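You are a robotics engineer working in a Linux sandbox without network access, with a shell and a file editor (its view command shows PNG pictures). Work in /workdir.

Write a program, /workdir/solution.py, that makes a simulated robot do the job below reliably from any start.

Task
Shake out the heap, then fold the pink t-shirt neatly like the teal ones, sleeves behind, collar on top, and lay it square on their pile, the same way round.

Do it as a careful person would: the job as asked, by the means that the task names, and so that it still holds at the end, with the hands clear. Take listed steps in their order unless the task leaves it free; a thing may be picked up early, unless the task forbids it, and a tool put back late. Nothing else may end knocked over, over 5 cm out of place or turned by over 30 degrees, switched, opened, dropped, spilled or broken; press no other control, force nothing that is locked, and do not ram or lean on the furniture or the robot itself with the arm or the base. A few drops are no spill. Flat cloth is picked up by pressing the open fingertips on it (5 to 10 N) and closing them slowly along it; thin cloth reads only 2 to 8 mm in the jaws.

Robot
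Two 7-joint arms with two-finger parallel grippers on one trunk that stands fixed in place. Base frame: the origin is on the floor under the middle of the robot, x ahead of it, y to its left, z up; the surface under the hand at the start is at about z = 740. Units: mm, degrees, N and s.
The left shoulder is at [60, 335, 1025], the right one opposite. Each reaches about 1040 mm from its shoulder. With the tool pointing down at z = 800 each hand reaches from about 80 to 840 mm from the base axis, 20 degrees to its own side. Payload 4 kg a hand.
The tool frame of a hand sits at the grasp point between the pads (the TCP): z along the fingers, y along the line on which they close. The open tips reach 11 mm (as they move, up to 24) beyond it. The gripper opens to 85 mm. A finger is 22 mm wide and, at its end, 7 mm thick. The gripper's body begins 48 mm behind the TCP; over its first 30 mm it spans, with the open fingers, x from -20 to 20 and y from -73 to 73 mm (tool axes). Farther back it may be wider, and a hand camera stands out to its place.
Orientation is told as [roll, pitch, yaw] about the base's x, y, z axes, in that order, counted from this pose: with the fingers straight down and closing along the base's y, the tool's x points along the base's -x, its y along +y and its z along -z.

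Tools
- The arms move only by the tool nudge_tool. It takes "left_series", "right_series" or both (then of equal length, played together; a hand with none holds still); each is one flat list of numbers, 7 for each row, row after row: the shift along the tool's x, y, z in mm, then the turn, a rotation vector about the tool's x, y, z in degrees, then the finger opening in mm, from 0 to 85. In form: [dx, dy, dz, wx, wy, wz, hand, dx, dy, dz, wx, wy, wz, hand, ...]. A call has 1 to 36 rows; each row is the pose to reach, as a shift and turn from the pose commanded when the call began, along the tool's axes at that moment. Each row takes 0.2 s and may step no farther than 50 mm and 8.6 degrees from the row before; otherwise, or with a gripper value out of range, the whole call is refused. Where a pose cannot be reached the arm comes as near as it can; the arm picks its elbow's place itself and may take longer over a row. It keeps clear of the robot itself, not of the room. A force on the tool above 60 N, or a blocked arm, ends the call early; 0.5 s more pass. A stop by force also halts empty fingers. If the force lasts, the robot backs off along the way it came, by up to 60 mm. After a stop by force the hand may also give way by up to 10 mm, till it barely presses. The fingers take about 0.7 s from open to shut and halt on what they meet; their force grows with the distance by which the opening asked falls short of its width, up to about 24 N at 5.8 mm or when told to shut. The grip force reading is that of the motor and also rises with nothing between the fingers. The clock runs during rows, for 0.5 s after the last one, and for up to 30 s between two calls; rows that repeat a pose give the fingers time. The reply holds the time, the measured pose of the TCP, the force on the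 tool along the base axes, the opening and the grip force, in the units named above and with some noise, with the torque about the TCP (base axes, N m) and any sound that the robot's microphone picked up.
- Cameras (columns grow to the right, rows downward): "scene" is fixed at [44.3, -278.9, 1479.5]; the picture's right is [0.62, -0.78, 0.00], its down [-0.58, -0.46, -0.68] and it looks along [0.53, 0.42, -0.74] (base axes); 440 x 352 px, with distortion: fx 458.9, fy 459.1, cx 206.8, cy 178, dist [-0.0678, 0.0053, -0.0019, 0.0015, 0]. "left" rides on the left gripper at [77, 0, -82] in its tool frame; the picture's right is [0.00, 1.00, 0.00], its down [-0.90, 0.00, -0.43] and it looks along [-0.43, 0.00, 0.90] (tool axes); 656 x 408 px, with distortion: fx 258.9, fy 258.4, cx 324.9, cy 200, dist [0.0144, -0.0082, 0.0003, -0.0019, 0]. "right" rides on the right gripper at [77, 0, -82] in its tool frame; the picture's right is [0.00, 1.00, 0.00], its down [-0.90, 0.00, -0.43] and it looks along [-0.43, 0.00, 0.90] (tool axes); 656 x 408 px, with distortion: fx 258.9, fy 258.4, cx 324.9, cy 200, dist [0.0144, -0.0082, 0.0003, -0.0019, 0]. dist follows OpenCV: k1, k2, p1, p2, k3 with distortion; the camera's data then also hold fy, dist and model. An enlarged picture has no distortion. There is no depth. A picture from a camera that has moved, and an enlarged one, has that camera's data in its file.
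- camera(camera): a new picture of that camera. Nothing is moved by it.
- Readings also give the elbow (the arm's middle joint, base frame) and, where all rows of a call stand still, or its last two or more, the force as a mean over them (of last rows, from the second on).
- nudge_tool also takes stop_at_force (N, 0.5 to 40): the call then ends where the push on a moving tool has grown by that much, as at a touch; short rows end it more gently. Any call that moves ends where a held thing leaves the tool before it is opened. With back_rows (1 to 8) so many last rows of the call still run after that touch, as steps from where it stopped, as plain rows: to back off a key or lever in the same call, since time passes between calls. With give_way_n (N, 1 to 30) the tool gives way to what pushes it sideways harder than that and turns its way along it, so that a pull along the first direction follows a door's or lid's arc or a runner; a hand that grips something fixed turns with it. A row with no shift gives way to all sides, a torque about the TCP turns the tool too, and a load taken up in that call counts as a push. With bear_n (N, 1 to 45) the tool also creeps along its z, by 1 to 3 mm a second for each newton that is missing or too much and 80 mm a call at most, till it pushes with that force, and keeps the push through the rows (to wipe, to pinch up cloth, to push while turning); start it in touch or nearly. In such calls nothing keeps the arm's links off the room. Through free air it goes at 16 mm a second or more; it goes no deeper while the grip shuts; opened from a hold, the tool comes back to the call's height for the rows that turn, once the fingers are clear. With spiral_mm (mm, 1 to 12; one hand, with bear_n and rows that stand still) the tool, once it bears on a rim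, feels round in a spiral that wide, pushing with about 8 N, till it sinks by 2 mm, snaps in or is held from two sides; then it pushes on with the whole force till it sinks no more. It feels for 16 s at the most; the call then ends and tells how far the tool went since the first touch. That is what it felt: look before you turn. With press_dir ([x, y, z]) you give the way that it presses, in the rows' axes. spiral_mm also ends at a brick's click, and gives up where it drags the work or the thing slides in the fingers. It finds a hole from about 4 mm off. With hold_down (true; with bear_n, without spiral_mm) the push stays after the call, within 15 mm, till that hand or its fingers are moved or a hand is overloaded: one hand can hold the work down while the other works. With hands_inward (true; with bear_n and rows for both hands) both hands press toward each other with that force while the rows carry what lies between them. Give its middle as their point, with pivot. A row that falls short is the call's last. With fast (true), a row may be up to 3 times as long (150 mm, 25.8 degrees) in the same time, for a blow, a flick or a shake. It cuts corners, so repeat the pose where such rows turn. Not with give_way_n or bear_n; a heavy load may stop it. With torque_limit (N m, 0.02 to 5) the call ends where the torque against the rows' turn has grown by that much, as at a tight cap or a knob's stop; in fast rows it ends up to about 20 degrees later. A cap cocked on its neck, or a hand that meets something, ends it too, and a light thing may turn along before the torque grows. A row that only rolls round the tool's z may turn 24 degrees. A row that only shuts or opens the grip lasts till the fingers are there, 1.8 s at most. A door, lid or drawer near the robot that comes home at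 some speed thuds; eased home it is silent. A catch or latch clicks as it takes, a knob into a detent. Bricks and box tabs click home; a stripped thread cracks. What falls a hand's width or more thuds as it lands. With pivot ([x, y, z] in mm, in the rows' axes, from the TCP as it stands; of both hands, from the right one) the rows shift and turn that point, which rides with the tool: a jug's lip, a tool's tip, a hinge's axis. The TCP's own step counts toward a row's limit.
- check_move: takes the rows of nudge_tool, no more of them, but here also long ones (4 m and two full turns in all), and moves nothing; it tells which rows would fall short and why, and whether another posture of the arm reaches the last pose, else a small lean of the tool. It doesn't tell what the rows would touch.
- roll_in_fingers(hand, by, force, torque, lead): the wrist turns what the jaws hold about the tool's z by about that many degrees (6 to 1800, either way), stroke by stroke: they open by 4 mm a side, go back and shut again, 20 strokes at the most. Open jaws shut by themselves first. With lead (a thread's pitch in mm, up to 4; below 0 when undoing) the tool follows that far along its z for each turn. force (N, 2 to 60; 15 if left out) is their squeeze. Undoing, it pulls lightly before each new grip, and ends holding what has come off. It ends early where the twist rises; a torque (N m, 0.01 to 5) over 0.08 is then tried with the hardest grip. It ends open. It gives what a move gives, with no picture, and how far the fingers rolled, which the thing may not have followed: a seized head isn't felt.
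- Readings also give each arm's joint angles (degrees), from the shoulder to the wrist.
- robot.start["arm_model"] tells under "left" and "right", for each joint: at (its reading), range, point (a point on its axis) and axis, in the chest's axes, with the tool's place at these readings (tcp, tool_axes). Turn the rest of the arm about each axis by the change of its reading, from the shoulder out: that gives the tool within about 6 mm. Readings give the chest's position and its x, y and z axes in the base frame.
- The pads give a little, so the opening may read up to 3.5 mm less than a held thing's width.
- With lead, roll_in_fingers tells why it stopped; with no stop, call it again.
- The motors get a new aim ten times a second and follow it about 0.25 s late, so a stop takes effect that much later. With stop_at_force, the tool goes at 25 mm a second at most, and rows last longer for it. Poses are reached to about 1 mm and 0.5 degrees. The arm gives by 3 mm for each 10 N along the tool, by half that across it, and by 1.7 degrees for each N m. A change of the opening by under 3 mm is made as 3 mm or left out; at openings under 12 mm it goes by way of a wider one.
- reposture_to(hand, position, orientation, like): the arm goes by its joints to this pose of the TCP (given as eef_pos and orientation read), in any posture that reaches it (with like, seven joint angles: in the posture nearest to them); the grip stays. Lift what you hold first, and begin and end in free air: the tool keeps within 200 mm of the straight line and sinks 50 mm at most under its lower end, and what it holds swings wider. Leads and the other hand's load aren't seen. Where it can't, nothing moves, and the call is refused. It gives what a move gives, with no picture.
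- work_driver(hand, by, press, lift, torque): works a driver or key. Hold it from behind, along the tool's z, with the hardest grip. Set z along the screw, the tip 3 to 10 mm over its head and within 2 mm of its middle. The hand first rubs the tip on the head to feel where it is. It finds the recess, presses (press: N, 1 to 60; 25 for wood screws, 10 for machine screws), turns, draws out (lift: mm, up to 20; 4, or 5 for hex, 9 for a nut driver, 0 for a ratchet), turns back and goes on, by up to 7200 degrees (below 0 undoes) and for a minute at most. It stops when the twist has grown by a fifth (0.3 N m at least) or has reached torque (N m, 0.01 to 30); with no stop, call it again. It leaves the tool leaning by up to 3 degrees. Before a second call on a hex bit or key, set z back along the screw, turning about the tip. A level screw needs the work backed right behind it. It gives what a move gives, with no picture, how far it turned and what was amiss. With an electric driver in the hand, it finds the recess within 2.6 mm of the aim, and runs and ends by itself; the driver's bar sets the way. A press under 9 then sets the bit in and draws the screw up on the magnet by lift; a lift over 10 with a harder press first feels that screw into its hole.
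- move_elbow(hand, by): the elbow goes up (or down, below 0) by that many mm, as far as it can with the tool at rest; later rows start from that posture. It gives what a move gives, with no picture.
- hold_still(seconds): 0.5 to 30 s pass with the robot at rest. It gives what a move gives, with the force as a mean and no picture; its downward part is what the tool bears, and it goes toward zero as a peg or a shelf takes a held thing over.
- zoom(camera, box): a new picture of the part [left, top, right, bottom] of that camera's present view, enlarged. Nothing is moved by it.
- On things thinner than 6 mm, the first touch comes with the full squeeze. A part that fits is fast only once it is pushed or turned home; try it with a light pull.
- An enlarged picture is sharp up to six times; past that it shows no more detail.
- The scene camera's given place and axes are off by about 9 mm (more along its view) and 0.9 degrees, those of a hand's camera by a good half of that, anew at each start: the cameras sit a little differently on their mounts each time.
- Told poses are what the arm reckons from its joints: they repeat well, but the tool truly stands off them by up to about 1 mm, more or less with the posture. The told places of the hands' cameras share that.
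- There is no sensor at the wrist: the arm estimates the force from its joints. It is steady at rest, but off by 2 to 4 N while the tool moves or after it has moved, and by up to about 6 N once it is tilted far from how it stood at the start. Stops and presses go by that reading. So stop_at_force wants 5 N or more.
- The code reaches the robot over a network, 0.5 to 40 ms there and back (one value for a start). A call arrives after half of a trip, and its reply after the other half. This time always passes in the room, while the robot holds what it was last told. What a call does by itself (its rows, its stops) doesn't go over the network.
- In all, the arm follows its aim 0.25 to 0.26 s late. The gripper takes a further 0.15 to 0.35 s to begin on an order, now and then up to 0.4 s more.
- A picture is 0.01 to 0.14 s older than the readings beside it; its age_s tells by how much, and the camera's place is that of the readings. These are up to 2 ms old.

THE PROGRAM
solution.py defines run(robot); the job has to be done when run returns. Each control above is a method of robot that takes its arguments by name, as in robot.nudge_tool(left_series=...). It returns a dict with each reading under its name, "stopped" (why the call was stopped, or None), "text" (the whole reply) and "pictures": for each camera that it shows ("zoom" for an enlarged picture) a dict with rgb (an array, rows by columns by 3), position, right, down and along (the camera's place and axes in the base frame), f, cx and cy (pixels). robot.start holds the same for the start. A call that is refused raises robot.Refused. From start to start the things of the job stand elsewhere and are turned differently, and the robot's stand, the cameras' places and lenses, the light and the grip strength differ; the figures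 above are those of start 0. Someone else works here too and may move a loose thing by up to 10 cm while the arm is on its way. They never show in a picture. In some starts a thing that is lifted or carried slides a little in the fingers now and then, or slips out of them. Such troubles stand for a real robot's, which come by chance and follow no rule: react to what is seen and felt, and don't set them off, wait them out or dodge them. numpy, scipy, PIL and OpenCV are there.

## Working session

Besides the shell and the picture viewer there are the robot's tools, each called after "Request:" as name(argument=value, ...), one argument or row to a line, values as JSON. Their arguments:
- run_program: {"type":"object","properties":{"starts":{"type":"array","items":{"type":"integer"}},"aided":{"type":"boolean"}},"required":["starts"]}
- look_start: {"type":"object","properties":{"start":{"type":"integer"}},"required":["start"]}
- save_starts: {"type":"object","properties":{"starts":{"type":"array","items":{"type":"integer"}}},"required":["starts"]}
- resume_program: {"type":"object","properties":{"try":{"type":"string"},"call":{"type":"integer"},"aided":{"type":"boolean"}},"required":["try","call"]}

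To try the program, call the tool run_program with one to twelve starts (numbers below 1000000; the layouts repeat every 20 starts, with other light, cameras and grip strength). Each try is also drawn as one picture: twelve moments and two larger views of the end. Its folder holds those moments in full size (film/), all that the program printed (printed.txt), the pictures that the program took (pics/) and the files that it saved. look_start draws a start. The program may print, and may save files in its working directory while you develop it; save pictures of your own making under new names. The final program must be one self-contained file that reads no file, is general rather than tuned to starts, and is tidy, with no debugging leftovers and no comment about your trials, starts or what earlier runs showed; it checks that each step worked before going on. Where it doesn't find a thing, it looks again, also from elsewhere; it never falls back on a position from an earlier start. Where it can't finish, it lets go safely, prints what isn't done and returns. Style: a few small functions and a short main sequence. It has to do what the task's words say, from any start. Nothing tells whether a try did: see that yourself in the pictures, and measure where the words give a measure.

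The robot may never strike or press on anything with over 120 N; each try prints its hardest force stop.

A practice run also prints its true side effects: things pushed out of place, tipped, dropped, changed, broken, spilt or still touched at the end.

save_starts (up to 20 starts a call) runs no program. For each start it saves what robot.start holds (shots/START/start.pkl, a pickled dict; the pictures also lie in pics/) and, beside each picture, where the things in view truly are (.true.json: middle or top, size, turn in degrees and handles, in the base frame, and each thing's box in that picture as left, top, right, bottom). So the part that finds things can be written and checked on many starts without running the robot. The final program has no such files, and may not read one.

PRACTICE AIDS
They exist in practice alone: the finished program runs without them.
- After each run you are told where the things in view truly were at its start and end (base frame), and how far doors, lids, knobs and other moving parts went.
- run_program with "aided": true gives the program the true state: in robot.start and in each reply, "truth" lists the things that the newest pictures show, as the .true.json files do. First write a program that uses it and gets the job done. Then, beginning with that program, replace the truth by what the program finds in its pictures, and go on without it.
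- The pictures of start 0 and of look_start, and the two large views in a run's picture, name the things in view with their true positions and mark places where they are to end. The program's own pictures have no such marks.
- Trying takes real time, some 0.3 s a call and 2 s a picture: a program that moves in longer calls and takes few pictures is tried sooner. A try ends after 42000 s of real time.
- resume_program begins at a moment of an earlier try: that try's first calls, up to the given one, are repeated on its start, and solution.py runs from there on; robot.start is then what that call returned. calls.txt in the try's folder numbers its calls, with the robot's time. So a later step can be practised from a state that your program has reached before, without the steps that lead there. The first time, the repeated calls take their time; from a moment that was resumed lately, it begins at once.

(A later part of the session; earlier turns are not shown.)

View /workdir/view/a.png

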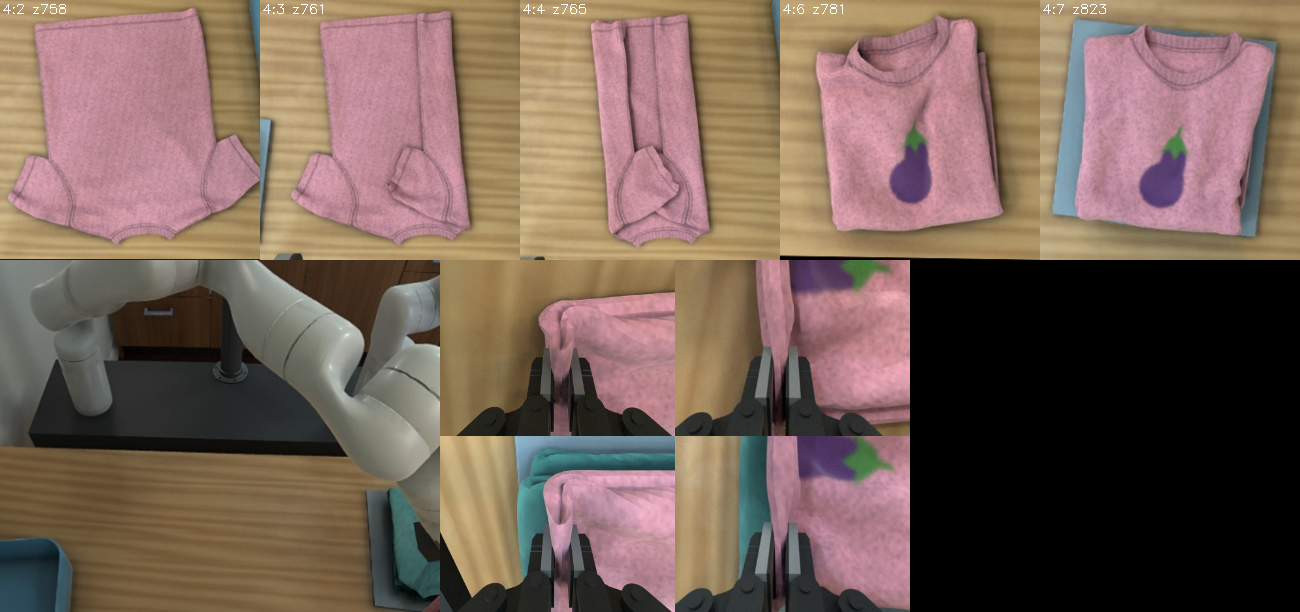

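```bash
cd /workdir && wc -l src/*.py && cat src/a_arms.py src/b_see.py
```

```text
  211 src/a_arms.py
  183 src/b_see.py
  149 src/c_shape.py
  220 src/d_hands.py
  145 src/e_shake.py
  137 src/f_fold.py
   20 src/g_main.py
  106 src/z_debug.py
 1171 total
"""Shakes out the pink t-shirt, folds it like the teal ones and lays it on their pile."""
import itertools
from contextlib import suppress

import cv2
import numpy as np
from numpy.linalg import norm
from scipy import ndimage
from scipy.optimize import least_squares
from scipy.spatial.transform import Rotation as Rot

HANDS = ("left", "right")
SIDE = {"left": 1, "right": -1}
OTHER = {"left": "right", "right": "left"}
POSE = ("x", "y", "z", "yaw", "pitch", "roll", "grip")
DOWN = np.diag([-1.0, 1.0, -1.0])
UPPER_ARM, FOREARM, WRIST = 421.0, 314.0, 310.0
TABLE, PILE_TOP, TALLEST = 740.0, 790.0, 825.0


class Setback(Exception):
    """A step did not go as planned."""


class NoRoom(Setback):
    """A hand cannot get to a place."""


class Missed(Setback):
    """A hand did not get hold of the cloth."""


# ---------------------------------------------------------------- geometry

def unit(v):
    return np.asarray(v, float) / max(norm(v), 1e-9)


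def heading(v):
    return np.degrees(np.arctan2(v[1], v[0]))


def towards(angle):
    return np.stack([np.cos(np.radians(angle)), np.sin(np.radians(angle))], -1)


def left_of(v):
    return v[..., ::-1] * [-1, 1]


def wrapped(angle):
    return (angle + 180) % 360 - 180


def at(p, z, **more):
    return dict(x=p[0], y=p[1], z=z, **more)


def rot(yaw=0.0, pitch=0.0, roll=0.0):
    return Rot.from_euler("xyz", [roll, pitch, yaw], degrees=True).as_matrix() @ DOWN


def angle_between(a, b):
    return np.degrees(np.arccos(np.clip((np.trace(a.T @ b) - 1) / 2, -1, 1)))


# ---------------------------------------------------------------- arms

def from_shoulder(hand, p):
    return np.asarray(p[:3], float) - [60, 335 * SIDE[hand], 1025]


def strain(d, axes):
    """1 where a pose is too far from the shoulder, -1 where it is too near, and 0 where the arm reaches it."""
    w = d - WRIST * axes[:, 2]
    n = norm(w)
    elbow = np.arccos(np.clip((n * n + FOREARM ** 2 - UPPER_ARM ** 2) / (2 * n * FOREARM), -1, 1))
    return -1 if n < 296 else int(n > 708 or np.degrees(np.arccos(w @ axes[:, 2] / n) - elbow) > 98)


def attitude(hand, pose):
    """The tool's axes for a pose, tipped to or from the shoulder as far as reach demands."""
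    d, axes = from_shoulder(hand, pose), rot(*pose[3:6])
    way = strain(d, axes)
    if not way:
        return axes
    hinge, low, high = way * unit([d[1], -d[0], 0]), 0.0, 80.0 if way > 0 else 35.0
    for _ in range(9):
        mid = (low + high) / 2
        low, high = (mid, high) if strain(d, Rot.from_rotvec(hinge * mid, degrees=True).as_matrix() @ axes) == way else (low, mid)
    return Rot.from_rotvec(hinge * high, degrees=True).as_matrix() @ axes


def ball_joint(rotation):
    a, b, c = rotation.as_euler("ZYZ", degrees=True).tolist()
    return (a, b, c) if abs(a) < 100 else (wrapped(a + 180), -b, wrapped(c + 180))


def elbow_up(hand, position, axes):
    """Joint angles that reach a pose with the elbow straight above the line from shoulder to wrist."""
    mirror = np.diag([1.0, SIDE[hand], 1.0])
    axes = mirror @ axes @ mirror
    w = mirror @ from_shoulder(hand, position) - WRIST * axes[:, 2]
    n = np.clip(norm(w), 250, 725)
    rise = np.arccos((n * n + UPPER_ARM ** 2 - FOREARM ** 2) / (2 * n * UPPER_ARM))
    bend = np.arccos((n * n - UPPER_ARM ** 2 - FOREARM ** 2) / (2 * FOREARM * UPPER_ARM))
    swing, slope = np.arctan2(w[1], w[0]), np.arccos(unit(w)[2]) - rise
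    wrist = Rot.from_euler("ZY", [swing, slope + bend]).inv() * Rot.from_matrix(axes @ np.diag([-1, -1, 1]))
    return [*np.degrees([-swing, slope, 0, bend]).tolist(), *ball_joint(wrist)]


class Arms:
    """Moves the hands through absolute poses, each made of the parts named in POSE."""

    def __init__(self, robot):
        self.robot, self.read = robot, robot.start
        self.pose, self.axes = {}, {}
        for h in HANDS:
            width = self.read[h + "_gripper_width"]
            self.pose[h] = np.array([0, 0, 0, 160 * SIDE[h], 0, 0, 0.0 if width < 15 else min(85.0, width)])
            self.sync(h)

    def measured(self, h):
        return np.array(self.read[h + "_eef_pos"], float), rot(*self.read[h + "_orientation"][::-1])

    def sync(self, h):
        roll, pitch, yaw = self.read[h + "_orientation"]
        self.pose[h][:3], self.axes[h] = self.measured(h)
        self.pose[h][3:6] = self.pose[h][3] + wrapped(yaw - self.pose[h][3]), pitch, roll

    def holds(self, h):
        return self.pose[h][6] == 0 and self.read[h + "_gripper_width"] > 1.0

    def place(self, h, **key):
        """Brings an empty hand to a pose in free air, with its elbow up."""
        pose = np.array([key.get(k, v) for k, v in zip(POSE, self.pose[h])], float)
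        axes = attitude(h, pose)
        angles = Rot.from_matrix(axes @ DOWN).as_euler("xyz", degrees=True)
        try:
            self.read = self.robot.reposture_to(hand=h, position=pose[:3].tolist(), orientation=angles.tolist(),
                                                like=elbow_up(h, pose, axes))
        except self.robot.Refused as why:
            raise NoRoom(why)
        self.pose[h][3] = pose[3]
        self.sync(h)
        if norm(self.pose[h][:3] - pose[:3]) > 15:
            raise Setback(self.read["stopped"] or "the hand did not arrive")
        self.pose[h], self.axes[h] = np.append(pose[:6], self.pose[h][6]), axes

    def route(self, keys, step):
        hands = [h for h in HANDS if any(h in key for key in keys)]
        rows = [{h: (self.pose[h], self.axes[h]) for h in hands}]
        for key in keys:
            first = {h: rows[-1][h][0] for h in hands}
            last = {h: np.array([key.get(h, {}).get(k, v) for k, v in zip(POSE, first[h])], float) for h in hands}
            fewest = int(np.ceil(max(1, *[norm((last[h] - first[h])[:3]) / step for h in hands])))
            for n in range(fewest, fewest + 60):
                part = [{h: first[h] + (last[h] - first[h]) * (i + 1) / n for h in hands} for i in range(n)]
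                part = [{h: (p, attitude(h, p)) for h, p in row.items()} for row in part]
                turns = [angle_between(a[h][1], b[h][1]) for a, b in zip(rows[-1:] + part, part) for h in hands]
                if max(turns) < (24 if step > 50 else 8.4):
                    break
            rows += part
        return rows[1:]

    def series(self, h, rows):
        origin, axes = self.pose[h][:3], self.axes[h]
        return [float(v) for p, r in (row[h] for row in rows) for v in (
            *axes.T @ (p[:3] - origin), *Rot.from_matrix(axes.T @ r).as_rotvec(degrees=True), np.clip(p[6], 0, 85))]

    def go(self, *keys, step=45.0, **options):
        """Runs through keys ({hand: {part of POSE: value}}); a step over 50 mm a row makes a fast move."""
        rows, holding = self.route(keys, step), [h for h in HANDS if self.holds(h)]
        for part in (rows[i:i + 36] for i in range(0, len(rows), 36)):
            try:
                self.read = self.robot.nudge_tool(**{h + "_series": self.series(h, part) for h in part[0]},
                                                  **options, **({"fast": True} if step > 50 else {}))
            except self.robot.Refused as why:
                raise Setback(why)
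            stopped, short = self.read["stopped"], False
            for h, (pose, axes) in part[-1].items():
                self.pose[h], self.axes[h] = pose.copy(), axes
                position, true_axes = self.measured(h)
                short |= norm(position - pose[:3]) > 15 or angle_between(true_axes, axes) > 5
            if stopped or short or options or "out of reach" in self.read["text"]:
                for h in part[0]:
                    self.sync(h)
            if any(self.pose[h][6] == 0 and not self.holds(h) for h in holding):
                raise Setback("the shirt slipped from a hand")
            if stopped or short:
                if options:
                    return
                raise Setback(stopped) if stopped else NoRoom("a hand did not arrive")


def park(arms, hands=HANDS):
    """Takes empty hands up and apart, each as far as the other arm lets it, and then to their own sides."""
    middle = (arms.pose["left"][1] + arms.pose["right"][1]) / 2
    hands = sorted(hands, key=lambda h: arms.pose[h][0])
    low = [h for h in hands[::-1] if arms.pose[h][2] < 1000]
    for h in low * 3:
        x, y, z, yaw = arms.pose[h][:4]
        aside = at((x, SIDE[h] * max(SIDE[h] * y, min(SIDE[h] * middle + 190, 280))), 960, yaw=SIDE[h] * np.clip(SIDE[h] * yaw, 70, 220))
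        if h in low:
            with suppress(NoRoom):
                arms.go(*[{h: dict(z=880)}] * int(z < 860), {h: aside}, step=120)
                low.remove(h)
    for h in hands:
        spot = at((470, 430 if h == "left" else -290), 1040, yaw=180 * SIDE[h], pitch=0, roll=0)
        if norm(arms.pose[h][:6] - list(spot.values())) > 1:
            arms.place(h, **spot)


# ---------------------------------------------------------------- seeing

CORNER = np.array([980.0, 680.0])
GRID = np.stack(np.meshgrid(np.arange(CORNER[0], 150, -1), np.arange(CORNER[1], -600, -1), indexing="ij"), -1).astype(np.float32)
OVERVIEW = np.array([400.0, 0.0])
SHADED_RIM = (11, 8)  # of the teal shirts' length and width, too dark for their colour mask


def project(pic, xy, z):
    d = np.concatenate([xy, np.full_like(xy[..., :1], z)], -1) - np.float32(pic["position"])
    x, y, depth = (d @ np.float32(pic[k]) for k in ("right", "down", "along"))
    x, y = x / np.maximum(depth, 1), y / np.maximum(depth, 1)
    k1, k2, p1, p2, _ = pic.get("dist", np.zeros(5))
    r = np.minimum(x * x + y * y, 3)
    s = 1 + k1 * r + k2 * r * r
    u = pic["f"] * (x * s + 2 * p1 * x * y + p2 * (r + 2 * x * x)) + pic["cx"]
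    v = pic.get("fy", pic["f"]) * (y * s + p1 * (r + 2 * y * y) + 2 * p2 * x * y) + pic["cy"]
    return np.float32(u), np.float32(v)


def from_above(pic, z):
    """The picture laid on the level z, at 1 mm a pixel, with GRID as its places."""
    return cv2.remap(pic["rgb"], *project(pic, GRID, z), cv2.INTER_LINEAR)


def sample(image, xy):
    xy = np.asarray(xy)
    values = ndimage.map_coordinates(image, (CORNER - xy.reshape(-1, 2)).T, order=1, mode="nearest", output=np.float32)
    return values.reshape(xy.shape[:-1])


def window(image, centre, half):
    i, j = np.round(CORNER - centre).astype(int)
    return image[max(i - half, 0):i + half + 1, max(j - half, 0):j + half + 1]


def blurred(image, sigma):
    return cv2.GaussianBlur(image.astype(np.float32), (0, 0), sigma)


def opened(mask, size):
    disc = cv2.getStructuringElement(cv2.MORPH_ELLIPSE, (size, size))
    return cv2.morphologyEx(mask.astype(np.uint8), cv2.MORPH_OPEN, disc) > 0


def largest(mask):
    n, labels, stats, _ = cv2.connectedComponentsWithStats(mask.astype(np.uint8))
    return labels == 1 + np.argmax(stats[1:, 4]) if n > 1 else mask


def depth_in(mask):
    """For each place, how far it lies inside the mask; below zero outside."""
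    inside, outside = (cv2.distanceTransform(m.astype(np.uint8), cv2.DIST_L2, 5) for m in (mask, ~mask))
    return np.minimum(inside, 999) - np.minimum(outside, 999)


def outline_of(mask):
    contour = max(cv2.findContours(mask.astype(np.uint8), cv2.RETR_EXTERNAL, cv2.CHAIN_APPROX_NONE)[0], key=len)
    return CORNER - contour[:, 0, ::-1]


def colours(rgb, wood_tone=None):
    """Masks of the colours that matter, judged against the tone of the table's wood, and that tone."""
    c = np.log(blurred(rgb, 1.2) + 3)
    tone = np.stack([c[..., 0] - c[..., 1], c[..., 2] - c[..., 1], c[..., 1]], -1)
    if wood_tone is None:
        wood_tone = np.median(tone[(tone[..., 0] > 0.1) & (tone[..., 1] < -0.15) & (rgb.max(-1) > 40)], 0)
    red, blue, light = np.moveaxis(tone - wood_tone, -1, 0)
    return dict(wood=(abs(red) < 0.17) & (abs(blue + 0.04) < 0.23) & (light > -1.1),
                pink=(red > -0.03) & (blue > 0.22) & (light > -1.6),
                purple=(red > -0.2) & (blue > 0.72) & (light > -2.2),
                green=(red < -0.3) & (blue < 0.2) & (light > -1.5),
                teal=(red < -0.52) & (abs(blue - 0.33) < 0.15) & (light > -0.6)), wood_tone


def displacement(first, second, centre, half, reach, z):
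    """How much farther the second picture sees the things round `centre` than the first does."""
    a, b = (cv2.cvtColor(from_above(p, z), cv2.COLOR_RGB2GRAY) for p in (first, second))
    match = cv2.matchTemplate(window(b, centre, half + reach), window(a, centre, half), cv2.TM_CCOEFF_NORMED)
    return reach - np.array(np.unravel_index(match.argmax(), match.shape))


def image_plane(pic):
    return np.array([pic["right"], pic["down"]]).T


class Cloth:
    """A shirt as seen from above."""

    def __init__(self, rgb, mask, masks):
        self.mask = mask
        self.motif = largest(opened(masks["purple"], 5) & mask)
        self.face_up = self.motif.sum() > 300
        self.area, self.centre = mask.sum(), GRID[mask].mean(0, dtype=float)
        self.light = np.log(rgb.mean(-1, dtype=np.float32) + 3)
        self.depth = depth_in(mask)
        self.outline = outline_of(mask)


class Eye:
    """The left hand's camera, and what it has learnt about the free room on the table."""

    def __init__(self, arms):
        self.arms, self.error, self.right_edge = arms, np.zeros(2), 0
        self.taken = np.zeros((2, *GRID.shape[:2]), bool)
        self.table = self.room = self.headroom = self.pile_shows = None

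    def hover(self, spot, yaw=180):
        park(self.arms, HANDS if self.arms.pose["left"][2] < 1000 else ["right"])
        spot = np.clip(spot, [380, -160], [660, 500])
        self.arms.place("left", **at(spot + 41 * towards(yaw), 1245, yaw=yaw, pitch=22, roll=0))
        self.arms.go({"left": dict(grip=85)})

    def picture(self, box=None):
        robot = self.arms.robot
        pic = robot.zoom(camera="left", box=box)["pictures"]["zoom"] if box else robot.camera(camera="left")["pictures"]["left"]
        return {**pic, "position": pic["position"] + image_plane(pic) @ self.error}

    def calibrate(self):
        """Finds the shift of the camera on its mount that makes two views, a quarter turn apart, agree."""
        views = []
        for yaw in (90, 180):
            self.hover(OVERVIEW + [40, 0], yaw)
            views.append(self.picture([160, 20, 490, 300]))
        seen = displacement(*views, np.array(views[0]["position"][:2]), 130, 28, TABLE)
        if abs(seen).max() < 28:
            self.error = np.linalg.solve((image_plane(views[0]) - image_plane(views[1]))[:2], seen)

    def survey(self, spot):
        """Takes a wide picture and renews the maps of the distance to any thing (room) and to tall things (headroom)."""
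        self.hover(spot)
        wide = self.picture()
        in_view = {**wide, "rgb": np.full_like(wide["rgb"], 255)}
        in_view["rgb"][250:] = 0
        masks, tone = colours(from_above(wide, TABLE))
        hull = cv2.convexHull(cv2.findNonZero(opened(masks["wood"], 41).astype(np.uint8)))
        self.table = cv2.fillConvexPoly(np.zeros(GRID.shape[:2], np.uint8), hull, 1) > 0
        self.right_edge = min(self.right_edge, GRID[self.table][:, 1].min())
        for level, z in enumerate((TABLE, TALLEST)):
            masks = colours(from_above(wide, z), tone)[0]
            things = opened(~opened(masks["wood"], 9), 15)
            if z == TALLEST:
                things &= (depth_in(self.taken[0]) > -12) & (depth_in(opened(masks["teal"], 31)) < -75)
                self.pile_shows = window(opened(masks["teal"], 23), spot, 230).any()
            seen = (from_above(in_view, z)[..., 0] == 255) & (depth_in(self.shirt_in(masks)) < -12)
            self.taken[level] = np.where(seen, things, self.taken[level])
        beyond_near_edge = GRID[..., 0] > GRID[self.table][:, 0].min() + 50
        self.room, self.headroom = (depth_in(~(taken & beyond_near_edge)) for taken in (self.taken.any(0), self.taken[1]))
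        return wide, tone

    def shirt_in(self, masks):
        pink = largest(opened((masks["pink"] | masks["purple"]) & self.table, 5))
        leaf = opened(masks["green"], 5) & (depth_in(pink) > -15)
        return ndimage.binary_fill_holes(pink | leaf)

    def pile_in(self, masks):
        return ndimage.binary_fill_holes(largest(opened(masks["teal"] & self.table, 7)))

    def find(self, pick, spot, z):
        """What `pick` makes of the colours at the level z, seen from above `spot` first and from elsewhere if need be."""
        spots = [spot, OVERVIEW, OVERVIEW + [0, 330], OVERVIEW + [0, -160], OVERVIEW + [200, 150]]
        for attempt in range(8):
            wide, tone = self.survey(spots[0])
            mask = pick(colours(from_above(wide, z), tone)[0])
            if mask.sum() < 9000:
                spots = spots[1:] or [OVERVIEW]
            elif abs(GRID[mask][:, 1].mean() - spots[0][1]) > 130 and attempt < 7:
                spots.insert(0, np.array([spots[0][0], GRID[mask][:, 1].mean()]))
            else:
                u, v = project(wide, outline_of(mask), z)
                box = np.clip([u.min() - 14, v.min() - 14, u.max() + 14, v.max() + 14], 0, [655, 407] * 2)
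                rgb = from_above(self.picture([int(b) for b in box]), z)
                masks = colours(rgb, tone)[0]
                return Cloth(rgb, pick(masks), masks)
        raise Setback("a shirt is not in sight")

    def shirt(self, spot=OVERVIEW, z=TABLE + 5):
        return self.find(self.shirt_in, spot, z)

    def pile(self, spot):
        return self.find(self.pile_in, spot, PILE_TOP - 14)
```

```bash
cd /workdir && cat src/c_shape.py src/d_hands.py
```

```text
# ---------------------------------------------------------------- reading the shirt's shape

# Half of the flat shirt's outline, as (distance from the hem, distance from the middle line).
PATTERN = dict(hem=[(0, 0), (0, 150)], side=[(12, 162), (245, 162)], sleeve=[(390, 148), (374, 190), (335, 240)],
               shoulder=[(391, 145), (410, 98), (430, 62)], neck=[(433, 44), (424, 25), (422, 0)])
BODY = ("hem", "side", "shoulder", "neck")
SLEEVE_TIP = np.array([328, 245])


class Frame:
    """Places on the table, counted from an origin: first along `turn`, then to the left of it."""

    def __init__(self, origin, turn):
        self.origin, self.turn = np.asarray(origin, float), wrapped(turn)
        self.ahead, self.left = towards(turn), towards(turn + 90)

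    def __call__(self, points):
        return self.origin + np.asarray(points, float) @ [self.ahead, self.left]

    def local(self, places):
        return (places - self.origin) @ np.transpose([self.ahead, self.left])


def mirrored(points):
    return np.array([(ahead, side * left, *rest) for ahead, left, *rest in points for side in (-1, 1)])


def pattern(*names):
    """Points along the named parts of the pattern, on both sides."""
    lines = [line for name in names for line in zip(PATTERN[name], PATTERN[name][1:])]
    return mirrored(np.concatenate([np.linspace(a, b, int(norm(np.subtract(a, b)) / 12) + 2) for a, b in lines]))


def fit_outline(depth, points, guesses, softnesses=(40, 10)):
    """The frame that lays the points best on an outline, and their mean misfit from 0 to 1."""
    def misfit(v, soft):
        d = sample(depth, Frame(v[:2], v[2])(points))
        return d / np.hypot(d, soft)

    def slopes(v, soft):
        return np.stack([(misfit(v + s, soft) - misfit(v - s, soft)) / (2 * s.sum()) for s in np.diag([1.5, 1.5, 0.4])], 1)

    fits = []
    for guess in guesses:
        v = [*guess.origin, guess.turn]
        for soft in softnesses:
            fit = least_squares(misfit, v, slopes, x_scale=(4, 4, 1), args=(soft,), max_nfev=25)
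            v = fit.x
        fits.append((Frame(v[:2], v[2]), 2 * fit.cost / len(points)))
    return min(fits, key=lambda f: f[1])


def frame_by_collar(cloth):
    """The shirt's frame, from the hem's middle toward the collar, if collar and shoulders show in the outline."""
    points, line = pattern("neck", "neck", "shoulder"), cloth.outline
    guesses = []
    for neck, a, b in zip(line[::6], np.roll(line, 120, 0)[::6], np.roll(line, -120, 0)[::6]):
        guesses += [Frame(neck - 422 * towards(turn), turn) for turn in heading(a - b) + np.array([-90, 90])]
    guesses = [g for g in guesses if sample(cloth.depth, g([(340, 0)])) > 40]
    guesses.sort(key=lambda g: np.minimum(abs(sample(cloth.depth, g(points))), 25).mean())
    frame, misfit = fit_outline(cloth.depth, points, guesses[:8] or [Frame(cloth.centre, 0)], (15, 6))
    return frame if misfit < 0.2 else None


def frame_by_body(cloth):
    """The shirt's frame, if most of its outline is that of the flat shirt."""
    guesses = [Frame(cloth.centre - 225 * towards(turn), turn) for turn in range(0, 360, 30)]
    frame, misfit = fit_outline(cloth.depth, pattern(*BODY), guesses)
    return frame if misfit < 0.3 and cloth.area > 125000 else None


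def frame_by_hem(cloth, hem):
    """The shirt's frame, roughly, if its whole length lies spread behind the hem."""
    ahead = unit(left_of(hem[0][0] - hem[1][0]))
    frame = Frame((hem[0][0] + hem[1][0]) / 2, heading(ahead * (ahead @ (cloth.centre - hem[0][0]))))
    body = frame.local(GRID[cloth.mask][::9])
    if cloth.area > 92000 and body[:, 0].max() > 385:
        lower, upper = (body[abs(body[:, 0] - along) < 30, 1].mean() for along in (50, 190))
        return Frame(frame((0, lower)), frame.turn + heading((140, upper - lower)) / 2)


def to_edge(cloth, start, direction):
    return np.argmax(sample(cloth.depth, start + np.arange(500)[:, None] * direction) < 0)


def sleeve_tip(cloth, frame, side):
    """How far along the shirt a sleeve stands out most, and how far out that is."""
    outline = frame.local(cloth.outline) * [1, side]
    outline = outline[abs(outline[:, 0] - 315) < 30]
    return np.array([outline[outline[:, 1] > outline[:, 1].max() - 5, 0].mean(), outline[:, 1].max()])


def ready_to_fold(cloth, frame, slack):
    """Whether the shirt lies flat on its face, collar toward the robot and sleeves out."""
    droop = max(norm(sleeve_tip(cloth, frame, side) - SLEEVE_TIP) for side in (-1, 1))
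    return (not cloth.face_up and abs(frame.turn) > 148 and droop < min(22 + 5 * slack, 60)
            and abs(sample(cloth.depth, frame(pattern(*BODY)))).max() < min(9 + slack, 15))


def box_of(cloth, turn):
    """The rectangle round a folded shirt: a frame at its middle, within 45 degrees of `turn`, and its length and width."""
    body = GRID[cloth.mask][::5]
    boxes = [(frame, np.percentile(frame.local(body), (1.5, 98.5), axis=0))
             for frame in (Frame(cloth.centre, turn + t) for t in np.arange(-45, 45, 0.5))]
    frame = min(boxes, key=lambda box: np.prod(box[1][1] - box[1][0]))[0]
    low, high = np.percentile(frame.local(body), (0.2, 99.8), axis=0)
    return Frame(frame((low + high) / 2), frame.turn), high - low


def sticking_out(cloth, box, size):
    """How far any part stands out from the sides or from the fold of a folded shirt."""
    along, left = box.local(cloth.outline).T
    edges = [side * left[(side * left > size[1] / 4) & (abs(along) < size[0] / 2 - 15)] for side in (-1, 1)]
    edges.append(-along[(along < -size[0] / 4) & (abs(left) < size[1] / 2 - 15)])
    return max(edge.max() - np.median(edge) for edge in edges)


def tips_of(cloth):
    """The corners of the outline, as (place, outward direction, bluntness)."""
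    blunt = sample(blurred(cloth.mask, 16), cloth.outline)
    corners = (blunt == ndimage.minimum_filter1d(blunt, 51, mode="wrap")) & (blunt < 0.45)
    body = GRID[cloth.mask]
    return [(p, unit(p - body[norm(body - p, axis=1) < 40].mean(0)), b) for p, b in zip(cloth.outline[corners], blunt[corners])]


def stitched(cloth, p, q):
    """How much of the edge from p to q has the hem's line of stitches just inside it."""
    inward = unit(left_of(p - q))
    inward *= np.sign(inward @ (cloth.centre - p))
    line = np.linspace(p, q, 250)[20:-20]
    bulge = ndimage.gaussian_filter1d(sample(cloth.depth, line), 6)
    band = sample(cloth.light, line[:, None] + (np.arange(7, 26) - bulge[:, None])[..., None] * inward)
    band = ndimage.gaussian_filter(band, (7, 0.8))
    ridge = (np.minimum(band[:, :-8], band[:, 8:]) - band[:, 4:-4]).max(1)
    return np.mean(ridge > 0.075) if abs(bulge).max() < 40 else -1


def find_hem(cloth, doubt):
    """The two corners between which the hem shows best, as a long, stitched edge with square ends; else None."""
    def score(a, b):
        edge = a[0] - b[0]
        square = min(a[1] @ unit(edge), -b[1] @ unit(edge))
        return 8 * stitched(cloth, a[0], b[0]) + min(norm(edge), 310) / 80 + 1.4 * square - 12 * max(a[2], b[2]) - 3.3

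    pairs = [(a, b) for a, b in itertools.combinations(tips_of(cloth), 2) if 185 < norm(a[0] - b[0]) < 345]
    best = max(pairs, key=lambda pair: score(*pair), default=None)
    return best if best and score(*best) > -doubt else None


# ---------------------------------------------------------------- taking hold and letting go

HAND_BULK = np.array([(0, 0, -60), (62, 0, -82), (0, 0, -150), (0, 0, -230), (0, 0, -310)])


def finger_length(opening):
    return np.interp(opening, (0, 30, 50, 70, 85), (23.7, 23.3, 20.9, 16, 11))


def has_room(eye, place, axes, opening):
    """Whether a hand with its fingertips on the table stays clear of the things round it."""
    fingers = [(side * x, opening / 2 + y, z) for side in (-1, 1) for x, y, z in ((11, 8, 22), (12, 26, -8), (20, 32, -45))]
    parts = mirrored(fingers + [(102, 25, -62)]) @ axes.T + [*place, 0] - axes[:, 2] * finger_length(opening)
    room = np.minimum(sample(eye.room, parts[:, :2]) + np.interp(parts[:, 2], (12, 20, 58, 60), (0, 12, 12, 999)), sample(eye.headroom, parts[:, :2]))
    return parts[-1, 2] > 35 and room[parts[:, 2] < TALLEST - TABLE + 10].min() > 10


def stances(eye, hand, inner, outward, opening, most_twist, liked_yaw):
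    """The stances in which a hand can close its jaws about along `outward` with both tips level, with their costs and bulk."""
    found = []
    for swing, pitch, flip in itertools.product(range(-60, 61, 10), range(-42, 43, 6), (-90, 90)):
        yaw = 140 * SIDE[hand] + wrapped(heading(outward) + swing + flip - 140 * SIDE[hand])
        axes, middle = rot(yaw, pitch), inner + towards(heading(outward) + swing) * opening / 2
        inset = next((d for d in (0, 8, 16, 26, 40) if has_room(eye, middle - d * outward, axes, opening)), None)
        place = [*middle - (inset or 0) * outward, TABLE] - 24 * axes[:, 2]
        if (inset is not None and not any(strain(from_shoulder(hand, place) * k, axes) for k in (0.98, 1.008))
                and abs(elbow_up(hand, place, axes)[6]) < most_twist):
            cost = abs(swing) + 1.3 * inset + abs(pitch) / 3 + abs(yaw - liked_yaw) / 8
            found.append((cost, (inner - inset * outward, outward, yaw, pitch), place + HAND_BULK @ axes.T))
    return sorted(found, key=lambda stance: stance[0])[:60]


def with_stances(eye, grips, opening, most_twist=145, wrists_apart=220):
    """Adds the best yaw and pitch to each grip ({hand: (place of the inner finger, outward direction)})."""
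    def cost(choice):
        return sum(stance[0] for stance in choice) + max(wrists_apart - norm(choice[0][2][-1] - choice[-1][2][-1]), 0) / 7

    turn = wrapped(heading(grips["left"][0] - grips["right"][0]) - 90) if len(grips) == 2 else None
    options = [stances(eye, h, *grip, opening, most_twist, 180 * SIDE[h] if turn is None else turn + 90 * SIDE[h]) for h, grip in grips.items()]
    for choice in sorted(itertools.product(*options), key=cost):
        if turn is None or norm(choice[0][2][:, None] - choice[1][2], axis=-1).min() > 112:
            return {h: stance[1] for h, stance in zip(grips, choice)}
    raise NoRoom("the hands have no room to take hold")


def scoop_path(inner, outward, yaw, pitch, opening, level, thickness):
    """Poses in which one finger rests on the cloth at `inner` while the other sweeps the edge up against it."""
    side = np.sign(rot(yaw)[:2, 1] @ outward)
    roll = -side * np.degrees(np.arcsin(thickness / opening))
    axes = rot(yaw, pitch, roll)
    grips = opening * np.array([1, 1, 0.8, 0.6, 0.4, 0.2, 0, 0, 0])
    path = []
    for i, (lagging, grip) in enumerate(zip(grips, grips[1:])):
        resting, sweeping = (axes @ [0, k * side * lagging / 2, finger_length(lagging)] for k in (-1, 1))
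        z = level - 1.5 - sweeping[2] + 10 * abs(np.sin(np.radians(pitch))) + 0.6 * thickness * (1 - lagging / opening) ** 2
        path.append(at(inner - resting[:2], z, yaw=yaw + 0.7 * (i % 2), pitch=pitch, roll=roll, grip=grip))
    return path


def approach(arms, poses):
    """Brings the hands over their places, the far one first or, if the near one is in its way, that one first."""
    for order in (-1, 1):
        park(arms, [h for h in HANDS if len(poses) == 2 or h not in poses])
        with suppress(NoRoom):
            for h in sorted(poses, key=lambda h: order * poses[h]["x"]):
                arms.place(h, **{**poses[h], "z": 930})
            return
    raise NoRoom("the arms are in each other's way")


def scoop(arms, grips, opening, thickness=0.0, level=TABLE):
    """Takes hold of the cloth; grips is {hand: (place of the inner finger, outward direction, yaw, pitch)}."""
    paths = {h: scoop_path(*grip, opening, level, thickness) for h, grip in grips.items()}
    approach(arms, {h: path[0] for h, path in paths.items()})
    arms.go({h: {**path[0], "z": level + 125} for h, path in paths.items()}, step=120)
    arms.go({h: {**path[0], "z": path[0]["z"] + 15} for h, path in paths.items()},
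            *[dict(zip(paths, keys)) for keys in zip(*paths.values())])
    if not all(arms.holds(h) for h in grips):
        raise Missed("the jaws closed on nothing")


def pluck(arms, place):
    """Pinches the cloth from above with one hand, at whatever height it lies."""
    h = "left" if place[1] > 0 else "right"
    park(arms)
    arms.place(h, **at(place, 950, yaw=180 * SIDE[h]))
    arms.go({h: dict(z=880, grip=50)})
    arms.go({h: dict(z=TABLE + 15)}, stop_at_force=6)
    arms.go(*[{h: dict(grip=grip)} for grip in (50, 50, 50, 40, 30, 20, 10, 0, 0, 0)], bear_n=6)
    if not arms.holds(h):
        raise Missed("the jaws closed on nothing")


def let_go(arms, hands, ahead, opening=24):
    """Opens the hands and wipes them off forward, so that the edge they held falls flat."""
    start = {h: arms.pose[h].copy() for h in hands}
    arms.go(*[{h: at(start[h][:2] + s * ahead, start[h][2] + z, grip=opening) for h in hands}
              for s, z in ((1, 1), (2, 2), (4, 4), (20, 12), (34, 45), (34, 90))])


def span(arms):
    """Middle, turn and length of the line from the right hand to the left."""
    left, right = (arms.pose[h][:2] for h in HANDS)
    return (left + right) / 2, wrapped(heading(left - right) - 90), norm(left - right)


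def abreast(arms, middle, z, turn, width, tilt=None):
    """Both hands side by side, facing along `turn`; they turn with the line between them, and `tilt` points them ahead."""
    key = {}
    for h in HANDS:
        yaw = SIDE[h] * np.clip(SIDE[h] * (arms.pose[h][3] + turn - span(arms)[1]), 30, 235)
        key[h] = at(middle + SIDE[h] * left_of(towards(turn)) * width / 2, z, yaw=yaw)
        if tilt is not None:
            along, across = towards(yaw - turn)
            key[h].update(pitch=max(SIDE[h] * across, 0) * max(280 - width, 0) / 4 - tilt * along, roll=-tilt * across)
    return key


def roomiest(eye, shape, xs, ys, turns, liking):
    """The frame in which the points of shape (ahead, left, room wanted) lack the least room."""
    x, y, turn = (v.reshape(-1, 1) for v in np.meshgrid(xs, ys, turns))
    ahead, left, wanted = np.transpose(shape)
    origin, d = np.stack([x, y], -1), towards(turn)
    lack = np.maximum(wanted - sample(eye.room, origin + ahead[:, None] * d + left[:, None] * left_of(d)), 0)
    best = np.argmin((lack ** 2).sum(1) + liking(x, y, turn)[:, 0])
    return Frame(origin[best, 0], float(turn[best, 0]))


# ---------------------------------------------------------------- shaking and laying down

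def hand_track(width):
    """Where the hands come low as they lay the shirt down, with the room that they want there."""
    return mirrored([(ahead, width / 2, 50) for ahead in range(-35, 120, 30)])


def track_room(eye, end, width):
    return sample(eye.room, end(hand_track(width)[:, :2])).min()


def lay_down(arms, eye, stance, end, width, way):
    """Draws the hanging shirt along `way` (ahead of `end`, height) onto the table; gives where the hands let go."""
    low = np.clip(934 - 5 * track_room(eye, end, width), 774, 880)
    keys = [stance(end((ahead, 0)), max(z, low)) for ahead, z in way + [(170, 900), (45, 800), (0, 0)]]
    arms.go(keys[0], step=100)
    arms.go(*keys[1:], step=100)
    let_go(arms, list(keys[0]), -end.ahead)
    return [np.array([pose["x"], pose["y"]]) for pose in keys[-1].values()]


def trail_out(arms, eye, hand):
    """Shakes the shirt from one hand and draws it out on the table, its lowest corner farthest."""
    strip = [*hand_track(0), *mirrored([(ahead, 70, 25) for ahead in range(100, 560, 70)])]
    end = roomiest(eye, strip, range(320, 420, 20), range(-300, 60, 20), range(0, 50, 5),
                   lambda x, y, turn: (x - 320) * 3 + (turn - 30) ** 2 / 2 + abs(y + 180))
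    top = np.array([560, end.origin[1] + 140])
    arms.go({hand: dict(z=max(arms.pose[hand][2], 900))}, {hand: at(top, 1320, yaw=180 * SIDE[hand], pitch=0, roll=0)},
            *[{hand: at(top - s * end.ahead, 1320 - s)} for s in (70, 0, 70, 0)], step=120)
    return lay_down(arms, eye, lambda p, z: {hand: at(p, z)}, end, 0, [(540, 1295), (290, 1080)])


def shake_between_hands(arms, hold):
    """Lifts the shirt with both hands, spreads it between them and shakes it; gives the hands' distance and tilt."""
    (start, turn, width), middle, height = span(arms), np.array([520, -20]), 1200
    tilt = 50 if hold == "shoulders" else 0
    arms.go({h: dict(z=855 - 25 * SIDE[h] * np.sin(np.radians(turn))) for h in HANDS},
            abreast(arms, start * 0.8 + middle * 0.2, 930, turn * 0.55, width * 0.97),
            abreast(arms, middle, height, 0, width * 0.97, tilt), step=100)
    widest = dict(tips=470, hem=295, turn=width, shoulders=width + 8)[hold]
    if widest > width + 20:
        arms.go(abreast(arms, middle, height, 0, widest), stop_at_force=4)
    width = span(arms)[2] - 14 if arms.read["stopped"] else max(widest, width)
    arms.go(*[abreast(arms, middle + [s, 0], height - s, 0, width - 10) for s in (0, 45, -20, 45, -20, 0)], step=140)
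    return width, tilt


def resting_place(eye, hold, width):
    """Where two hands should let go of the shirt, so that there is room for what comes after that kind of hold."""
    def liking(x, y, turn):
        rightmost = y + 470 * np.sin(np.radians(turn)) - width / 2
        return 4 * x + turn ** 2 + y ** 2 / 40 + 1000 * np.maximum(eye.right_edge + 150 - rightmost, 0)

    if hold == "turn":
        return roomiest(eye, [*hand_track(width), *mirrored([(200, 170, 20)])], range(470, 640, 20), range(-40, 140, 20), [-88],
                        lambda x, y, turn: (x - 470) + abs(y - 40))
    shape = {"tips": [(ahead, min(width / 2, 185), 20) for ahead in (110, 220, 330)],
             "hem": [(120, 157, 15), (250, 190, 15), (330, 215, 15), (380, 130, 40)],
             "shoulders": [(40, 240, 50), (120, 200, 20), (190, 190, 20), (250, 162, 20), (340, 162, 65)]}[hold]
    return roomiest(eye, [*hand_track(width), *mirrored(shape)], range(360 if hold == "shoulders" else 335, 400, 10),
                    range(-200, 120, 10), range(-18, 25, 3), liking)


def spread_out(arms, eye, hold):
    """Shakes the shirt from two hands and lays it out."""
    width, tilt = shake_between_hands(arms, hold)
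    end = resting_place(eye, hold, width)
    way = [(200, 1195), (190, 1000)] if hold == "turn" else [(470, 1195), (450, 1135)]
    return lay_down(arms, eye, lambda p, z: abreast(arms, p, z, end.turn, width, tilt * min(max(z - 810, 0) / 150, 1)), end, width, way)


def put_down(arms, eye):
    """After a setback: lays down whatever is still held, and parks the hands; gives where it was let go."""
    for attempt in range(4):
        try:
            holding = [h for h in HANDS if arms.holds(h)]
            if attempt == 0 and holding and arms.pose[holding[-1]][2] > 900:
                arms.go(*[{OTHER[holding[-1]]: dict(grip=40)}] * 3)
                park(arms, [OTHER[holding[-1]]])
                return trail_out(arms, eye, holding[-1])
            if attempt < 2 and holding:
                arms.go({h: dict(z=min(arms.pose[h][2], 880)) for h in holding})
            arms.go(*[{h: dict(grip=30) for h in HANDS}] * 3)
            for h in HANDS if attempt else ():
                arms.place(h, z=max(arms.pose[h][2], 930))
            park(arms)
            break
        except Setback as why:
            print("While letting go:", why)
    return []
```

```bash
cd /workdir && cat src/e_shake.py
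```

```text
# ---------------------------------------------------------------- shaking out

def bearing(p):
    """Of two places, the one with the larger bearing is the left hand's, or the arms would cross."""
    return heading(p + [250, 0])


def by_bearing(tips):
    return sorted(tips, key=lambda tip: -bearing(tip[0]))


def tip_near(cloth, place):
    return min(tips_of(cloth), key=lambda tip: norm(tip[0] - place) + 200 * tip[2])


def promising_tips(cloth, places):
    """The one or two corners to take next, given where the hands last let go of the shirt."""
    def best(score):
        return max(tips_of(cloth), key=lambda tip: score(tip[0]) - 200 * tip[2])

    if not places:
        return [best(lambda p: norm(p - cloth.centre))]
    held = [tip_near(cloth, place) for place in places]
    if len(places) == 1:
        far = best(lambda p: norm(p - places[0]))
        return [far, held[0]] if norm(far[0] - held[0][0]) > 440 else [far]
    across = unit(left_of(places[0] - places[1]))
    across *= np.sign((cloth.centre - places[0]) @ across)
    deep = best(lambda p: (p - places[0]) @ across)
    if (deep[0] - places[0]) @ across > 330 and cloth.area > 90000:
        return [best(lambda p: p @ (across + 0.7 * side * left_of(across))) for side in (1, -1)]
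    mate = min(held, key=lambda tip: norm(tip[0] - deep[0]) + 1000 * (norm(tip[0] - deep[0]) < 230))
    return [deep, mate] if norm(mate[0] - deep[0]) >= 230 and (deep[0] - places[0]) @ across > 150 else [deep]


def tip_grips(cloth, tips):
    """Scoop grips for one corner, or for two (the left hand's first) with the jaws square to the line between them."""
    if len(tips) == 1:
        p, outward, _ = tips[0]
        return {"right" if p[1] < 150 else "left": (p - 27 * outward, outward)}
    across = unit(left_of(tips[0][0] - tips[1][0]))
    across *= np.sign((tips[0][0] - cloth.centre) @ across) or 1
    return {h: (p - 17 * outward - 15 * across, across) for h, (p, outward, _) in zip(HANDS, tips)}


def shoulder_grip(cloth, frame, side, widest):
    """A grip on the shoulder's edge, narrow where the collar points away, since it would flop over between wide grips."""
    away = abs(frame.turn) < 110
    middle = 0.65 * frame.local(GRID[cloth.motif].mean(0))[1] if cloth.face_up else 0
    for out in (102, 112, 122, 95) if away else range(widest, 105, -10):
        start = frame((290, middle + side * out))
        top = to_edge(cloth, start, frame.ahead)
        grip = start + (top - (29 if away else 25)) * frame.ahead
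        if -24 < 290 + top - (447 - 0.41 * out) < 32 and sample(cloth.depth, grip) > 14:
            return grip, frame.ahead
    outline = frame.local(cloth.outline) * [1, side]
    corner = cloth.outline[np.argmax(outline[:, 0] - 0.8 * abs(outline[:, 1] - side * middle - (115 if away else 140)))]
    return corner - 26 * frame.ahead - 12 * side * frame.left, frame.ahead


def widest_grip(eye):
    """How far from the shirt's middle the hands may hold it and still have room to lay it down."""
    return next((out for out in (175, 165) if track_room(eye, resting_place(eye, "shoulders", 2 * out), 2 * out) > 34), 155)


def two_handed(cloth, frame, holds, places, widest):
    """Ways to take the shirt with both hands, the most promising first, as (kind of hold, grips)."""
    def in_a_row(hold):
        return len(list(itertools.takewhile(hold.__eq__, reversed(holds))))

    face, last, held = 1 if cloth.face_up else -1, holds[-1] if len(places) == 2 else None, [tip_near(cloth, p) for p in places]
    if last == "turn":
        yield "hem", tip_grips(cloth, held[::-1])
    promising, hem = promising_tips(cloth, places), find_hem(cloth, 1 if last == "tips" and cloth.area > 88000 else 0)
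    if not hem and last == "hem" and in_a_row("hem") < 2:
        hem = held
    if not hem and last == "shoulders" and cloth.area > 100000 and len(promising) == 2:
        hem = promising
    guess = hem and frame_by_hem(cloth, hem)
    if not frame and guess and (abs(guess.turn) < (110 if cloth.area > 120000 else 50) or last == "shoulders"):
        frame = guess
    if in_a_row("shoulders") >= np.interp(cloth.area, (120000, 130000, 140000, 144000), (2, 3, 4, 6)):
        frame = None
    if frame:
        shoulders = {h: shoulder_grip(cloth, frame, SIDE[h] * face, widest) for h in HANDS}
        if bearing(shoulders["left"][0]) > bearing(shoulders["right"][0]) - 3:
            yield "shoulders", shoulders
    if hem and in_a_row("hem") < 3:
        grips = tip_grips(cloth, by_bearing(hem))
        wrong_way = guess and face * (grips["left"][0] - grips["right"][0]) @ left_of(grips["left"][1]) > 0
        if wrong_way and abs(bearing(hem[0][0]) - bearing(hem[1][0])) < 6:
            yield "hem", dict(left=grips["right"], right=grips["left"])
        yield "turn" if wrong_way and "turn" not in holds[-2:] else "hem", grips
    if frame and bearing(shoulders["left"][0]) < bearing(shoulders["right"][0]):
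        yield "shoulders", dict(left=shoulders["right"], right=shoulders["left"])
    if in_a_row("tips") < 3:
        yield "tips", tip_grips(cloth, by_bearing(promising))


def one_handed(cloth, places):
    """Ways to take the shirt with one hand, the most promising first."""
    edges = [(p, unit(p - cloth.centre), 0) for p in cloth.outline[::60]]
    for tip in promising_tips(cloth, places) + sorted(tips_of(cloth), key=lambda tip: -norm(tip[0] - cloth.centre)) + edges:
        yield "one", tip_grips(cloth, [tip])


def take_hold(arms, eye, cloth, choices, missed):
    """Takes the first choice that leaves the hands room and has not been missed twice, else any part; gives its kind."""
    for hold, grips in choices:
        places = [grip[0] for grip in grips.values()]
        if sum(all(min(norm(p - q) for q in miss) < 30 for p in places) for miss in missed) >= 2:
            continue
        if len(places) == 2 and norm(places[0] - places[1]) < 180:
            continue
        with suppress(NoRoom):
            grips = with_stances(eye, grips, 46)
            missed.append(places)
            scoop(arms, grips, 46)
            return hold if len(grips) == 2 else "one"
    inside = GRID[cloth.depth > 0.6 * cloth.depth.max()]
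    missed.append([inside[len(missed) * 997 % len(inside)]])
    pluck(arms, missed[-1][0])
    return "one"


def shake_out(arms, eye):
    """Shakes the shirt and lays it down again till it lies flat on its face; gives its view and its frame."""
    holds, places, missed = [], [], []
    for _ in range(24):
        try:
            cloth = eye.shirt()
            body = frame_by_body(cloth)
            if body and ready_to_fold(cloth, body, max(holds.count("shoulders") - 1, 0)):
                return cloth, body
            choices = two_handed(cloth, frame_by_collar(cloth) or body, holds, places, widest_grip(eye)) if holds else []
            hold = take_hold(arms, eye, cloth, itertools.chain(choices, one_handed(cloth, places)), missed)
            places = []
            places = spread_out(arms, eye, hold) if hold != "one" else trail_out(arms, eye, next(filter(arms.holds, HANDS)))
            holds, missed = holds + [hold], []
        except Setback as why:
            print("While shaking out:", why)
            places = put_down(arms, eye) or places
    raise Setback("the shirt would not lie flat")
```

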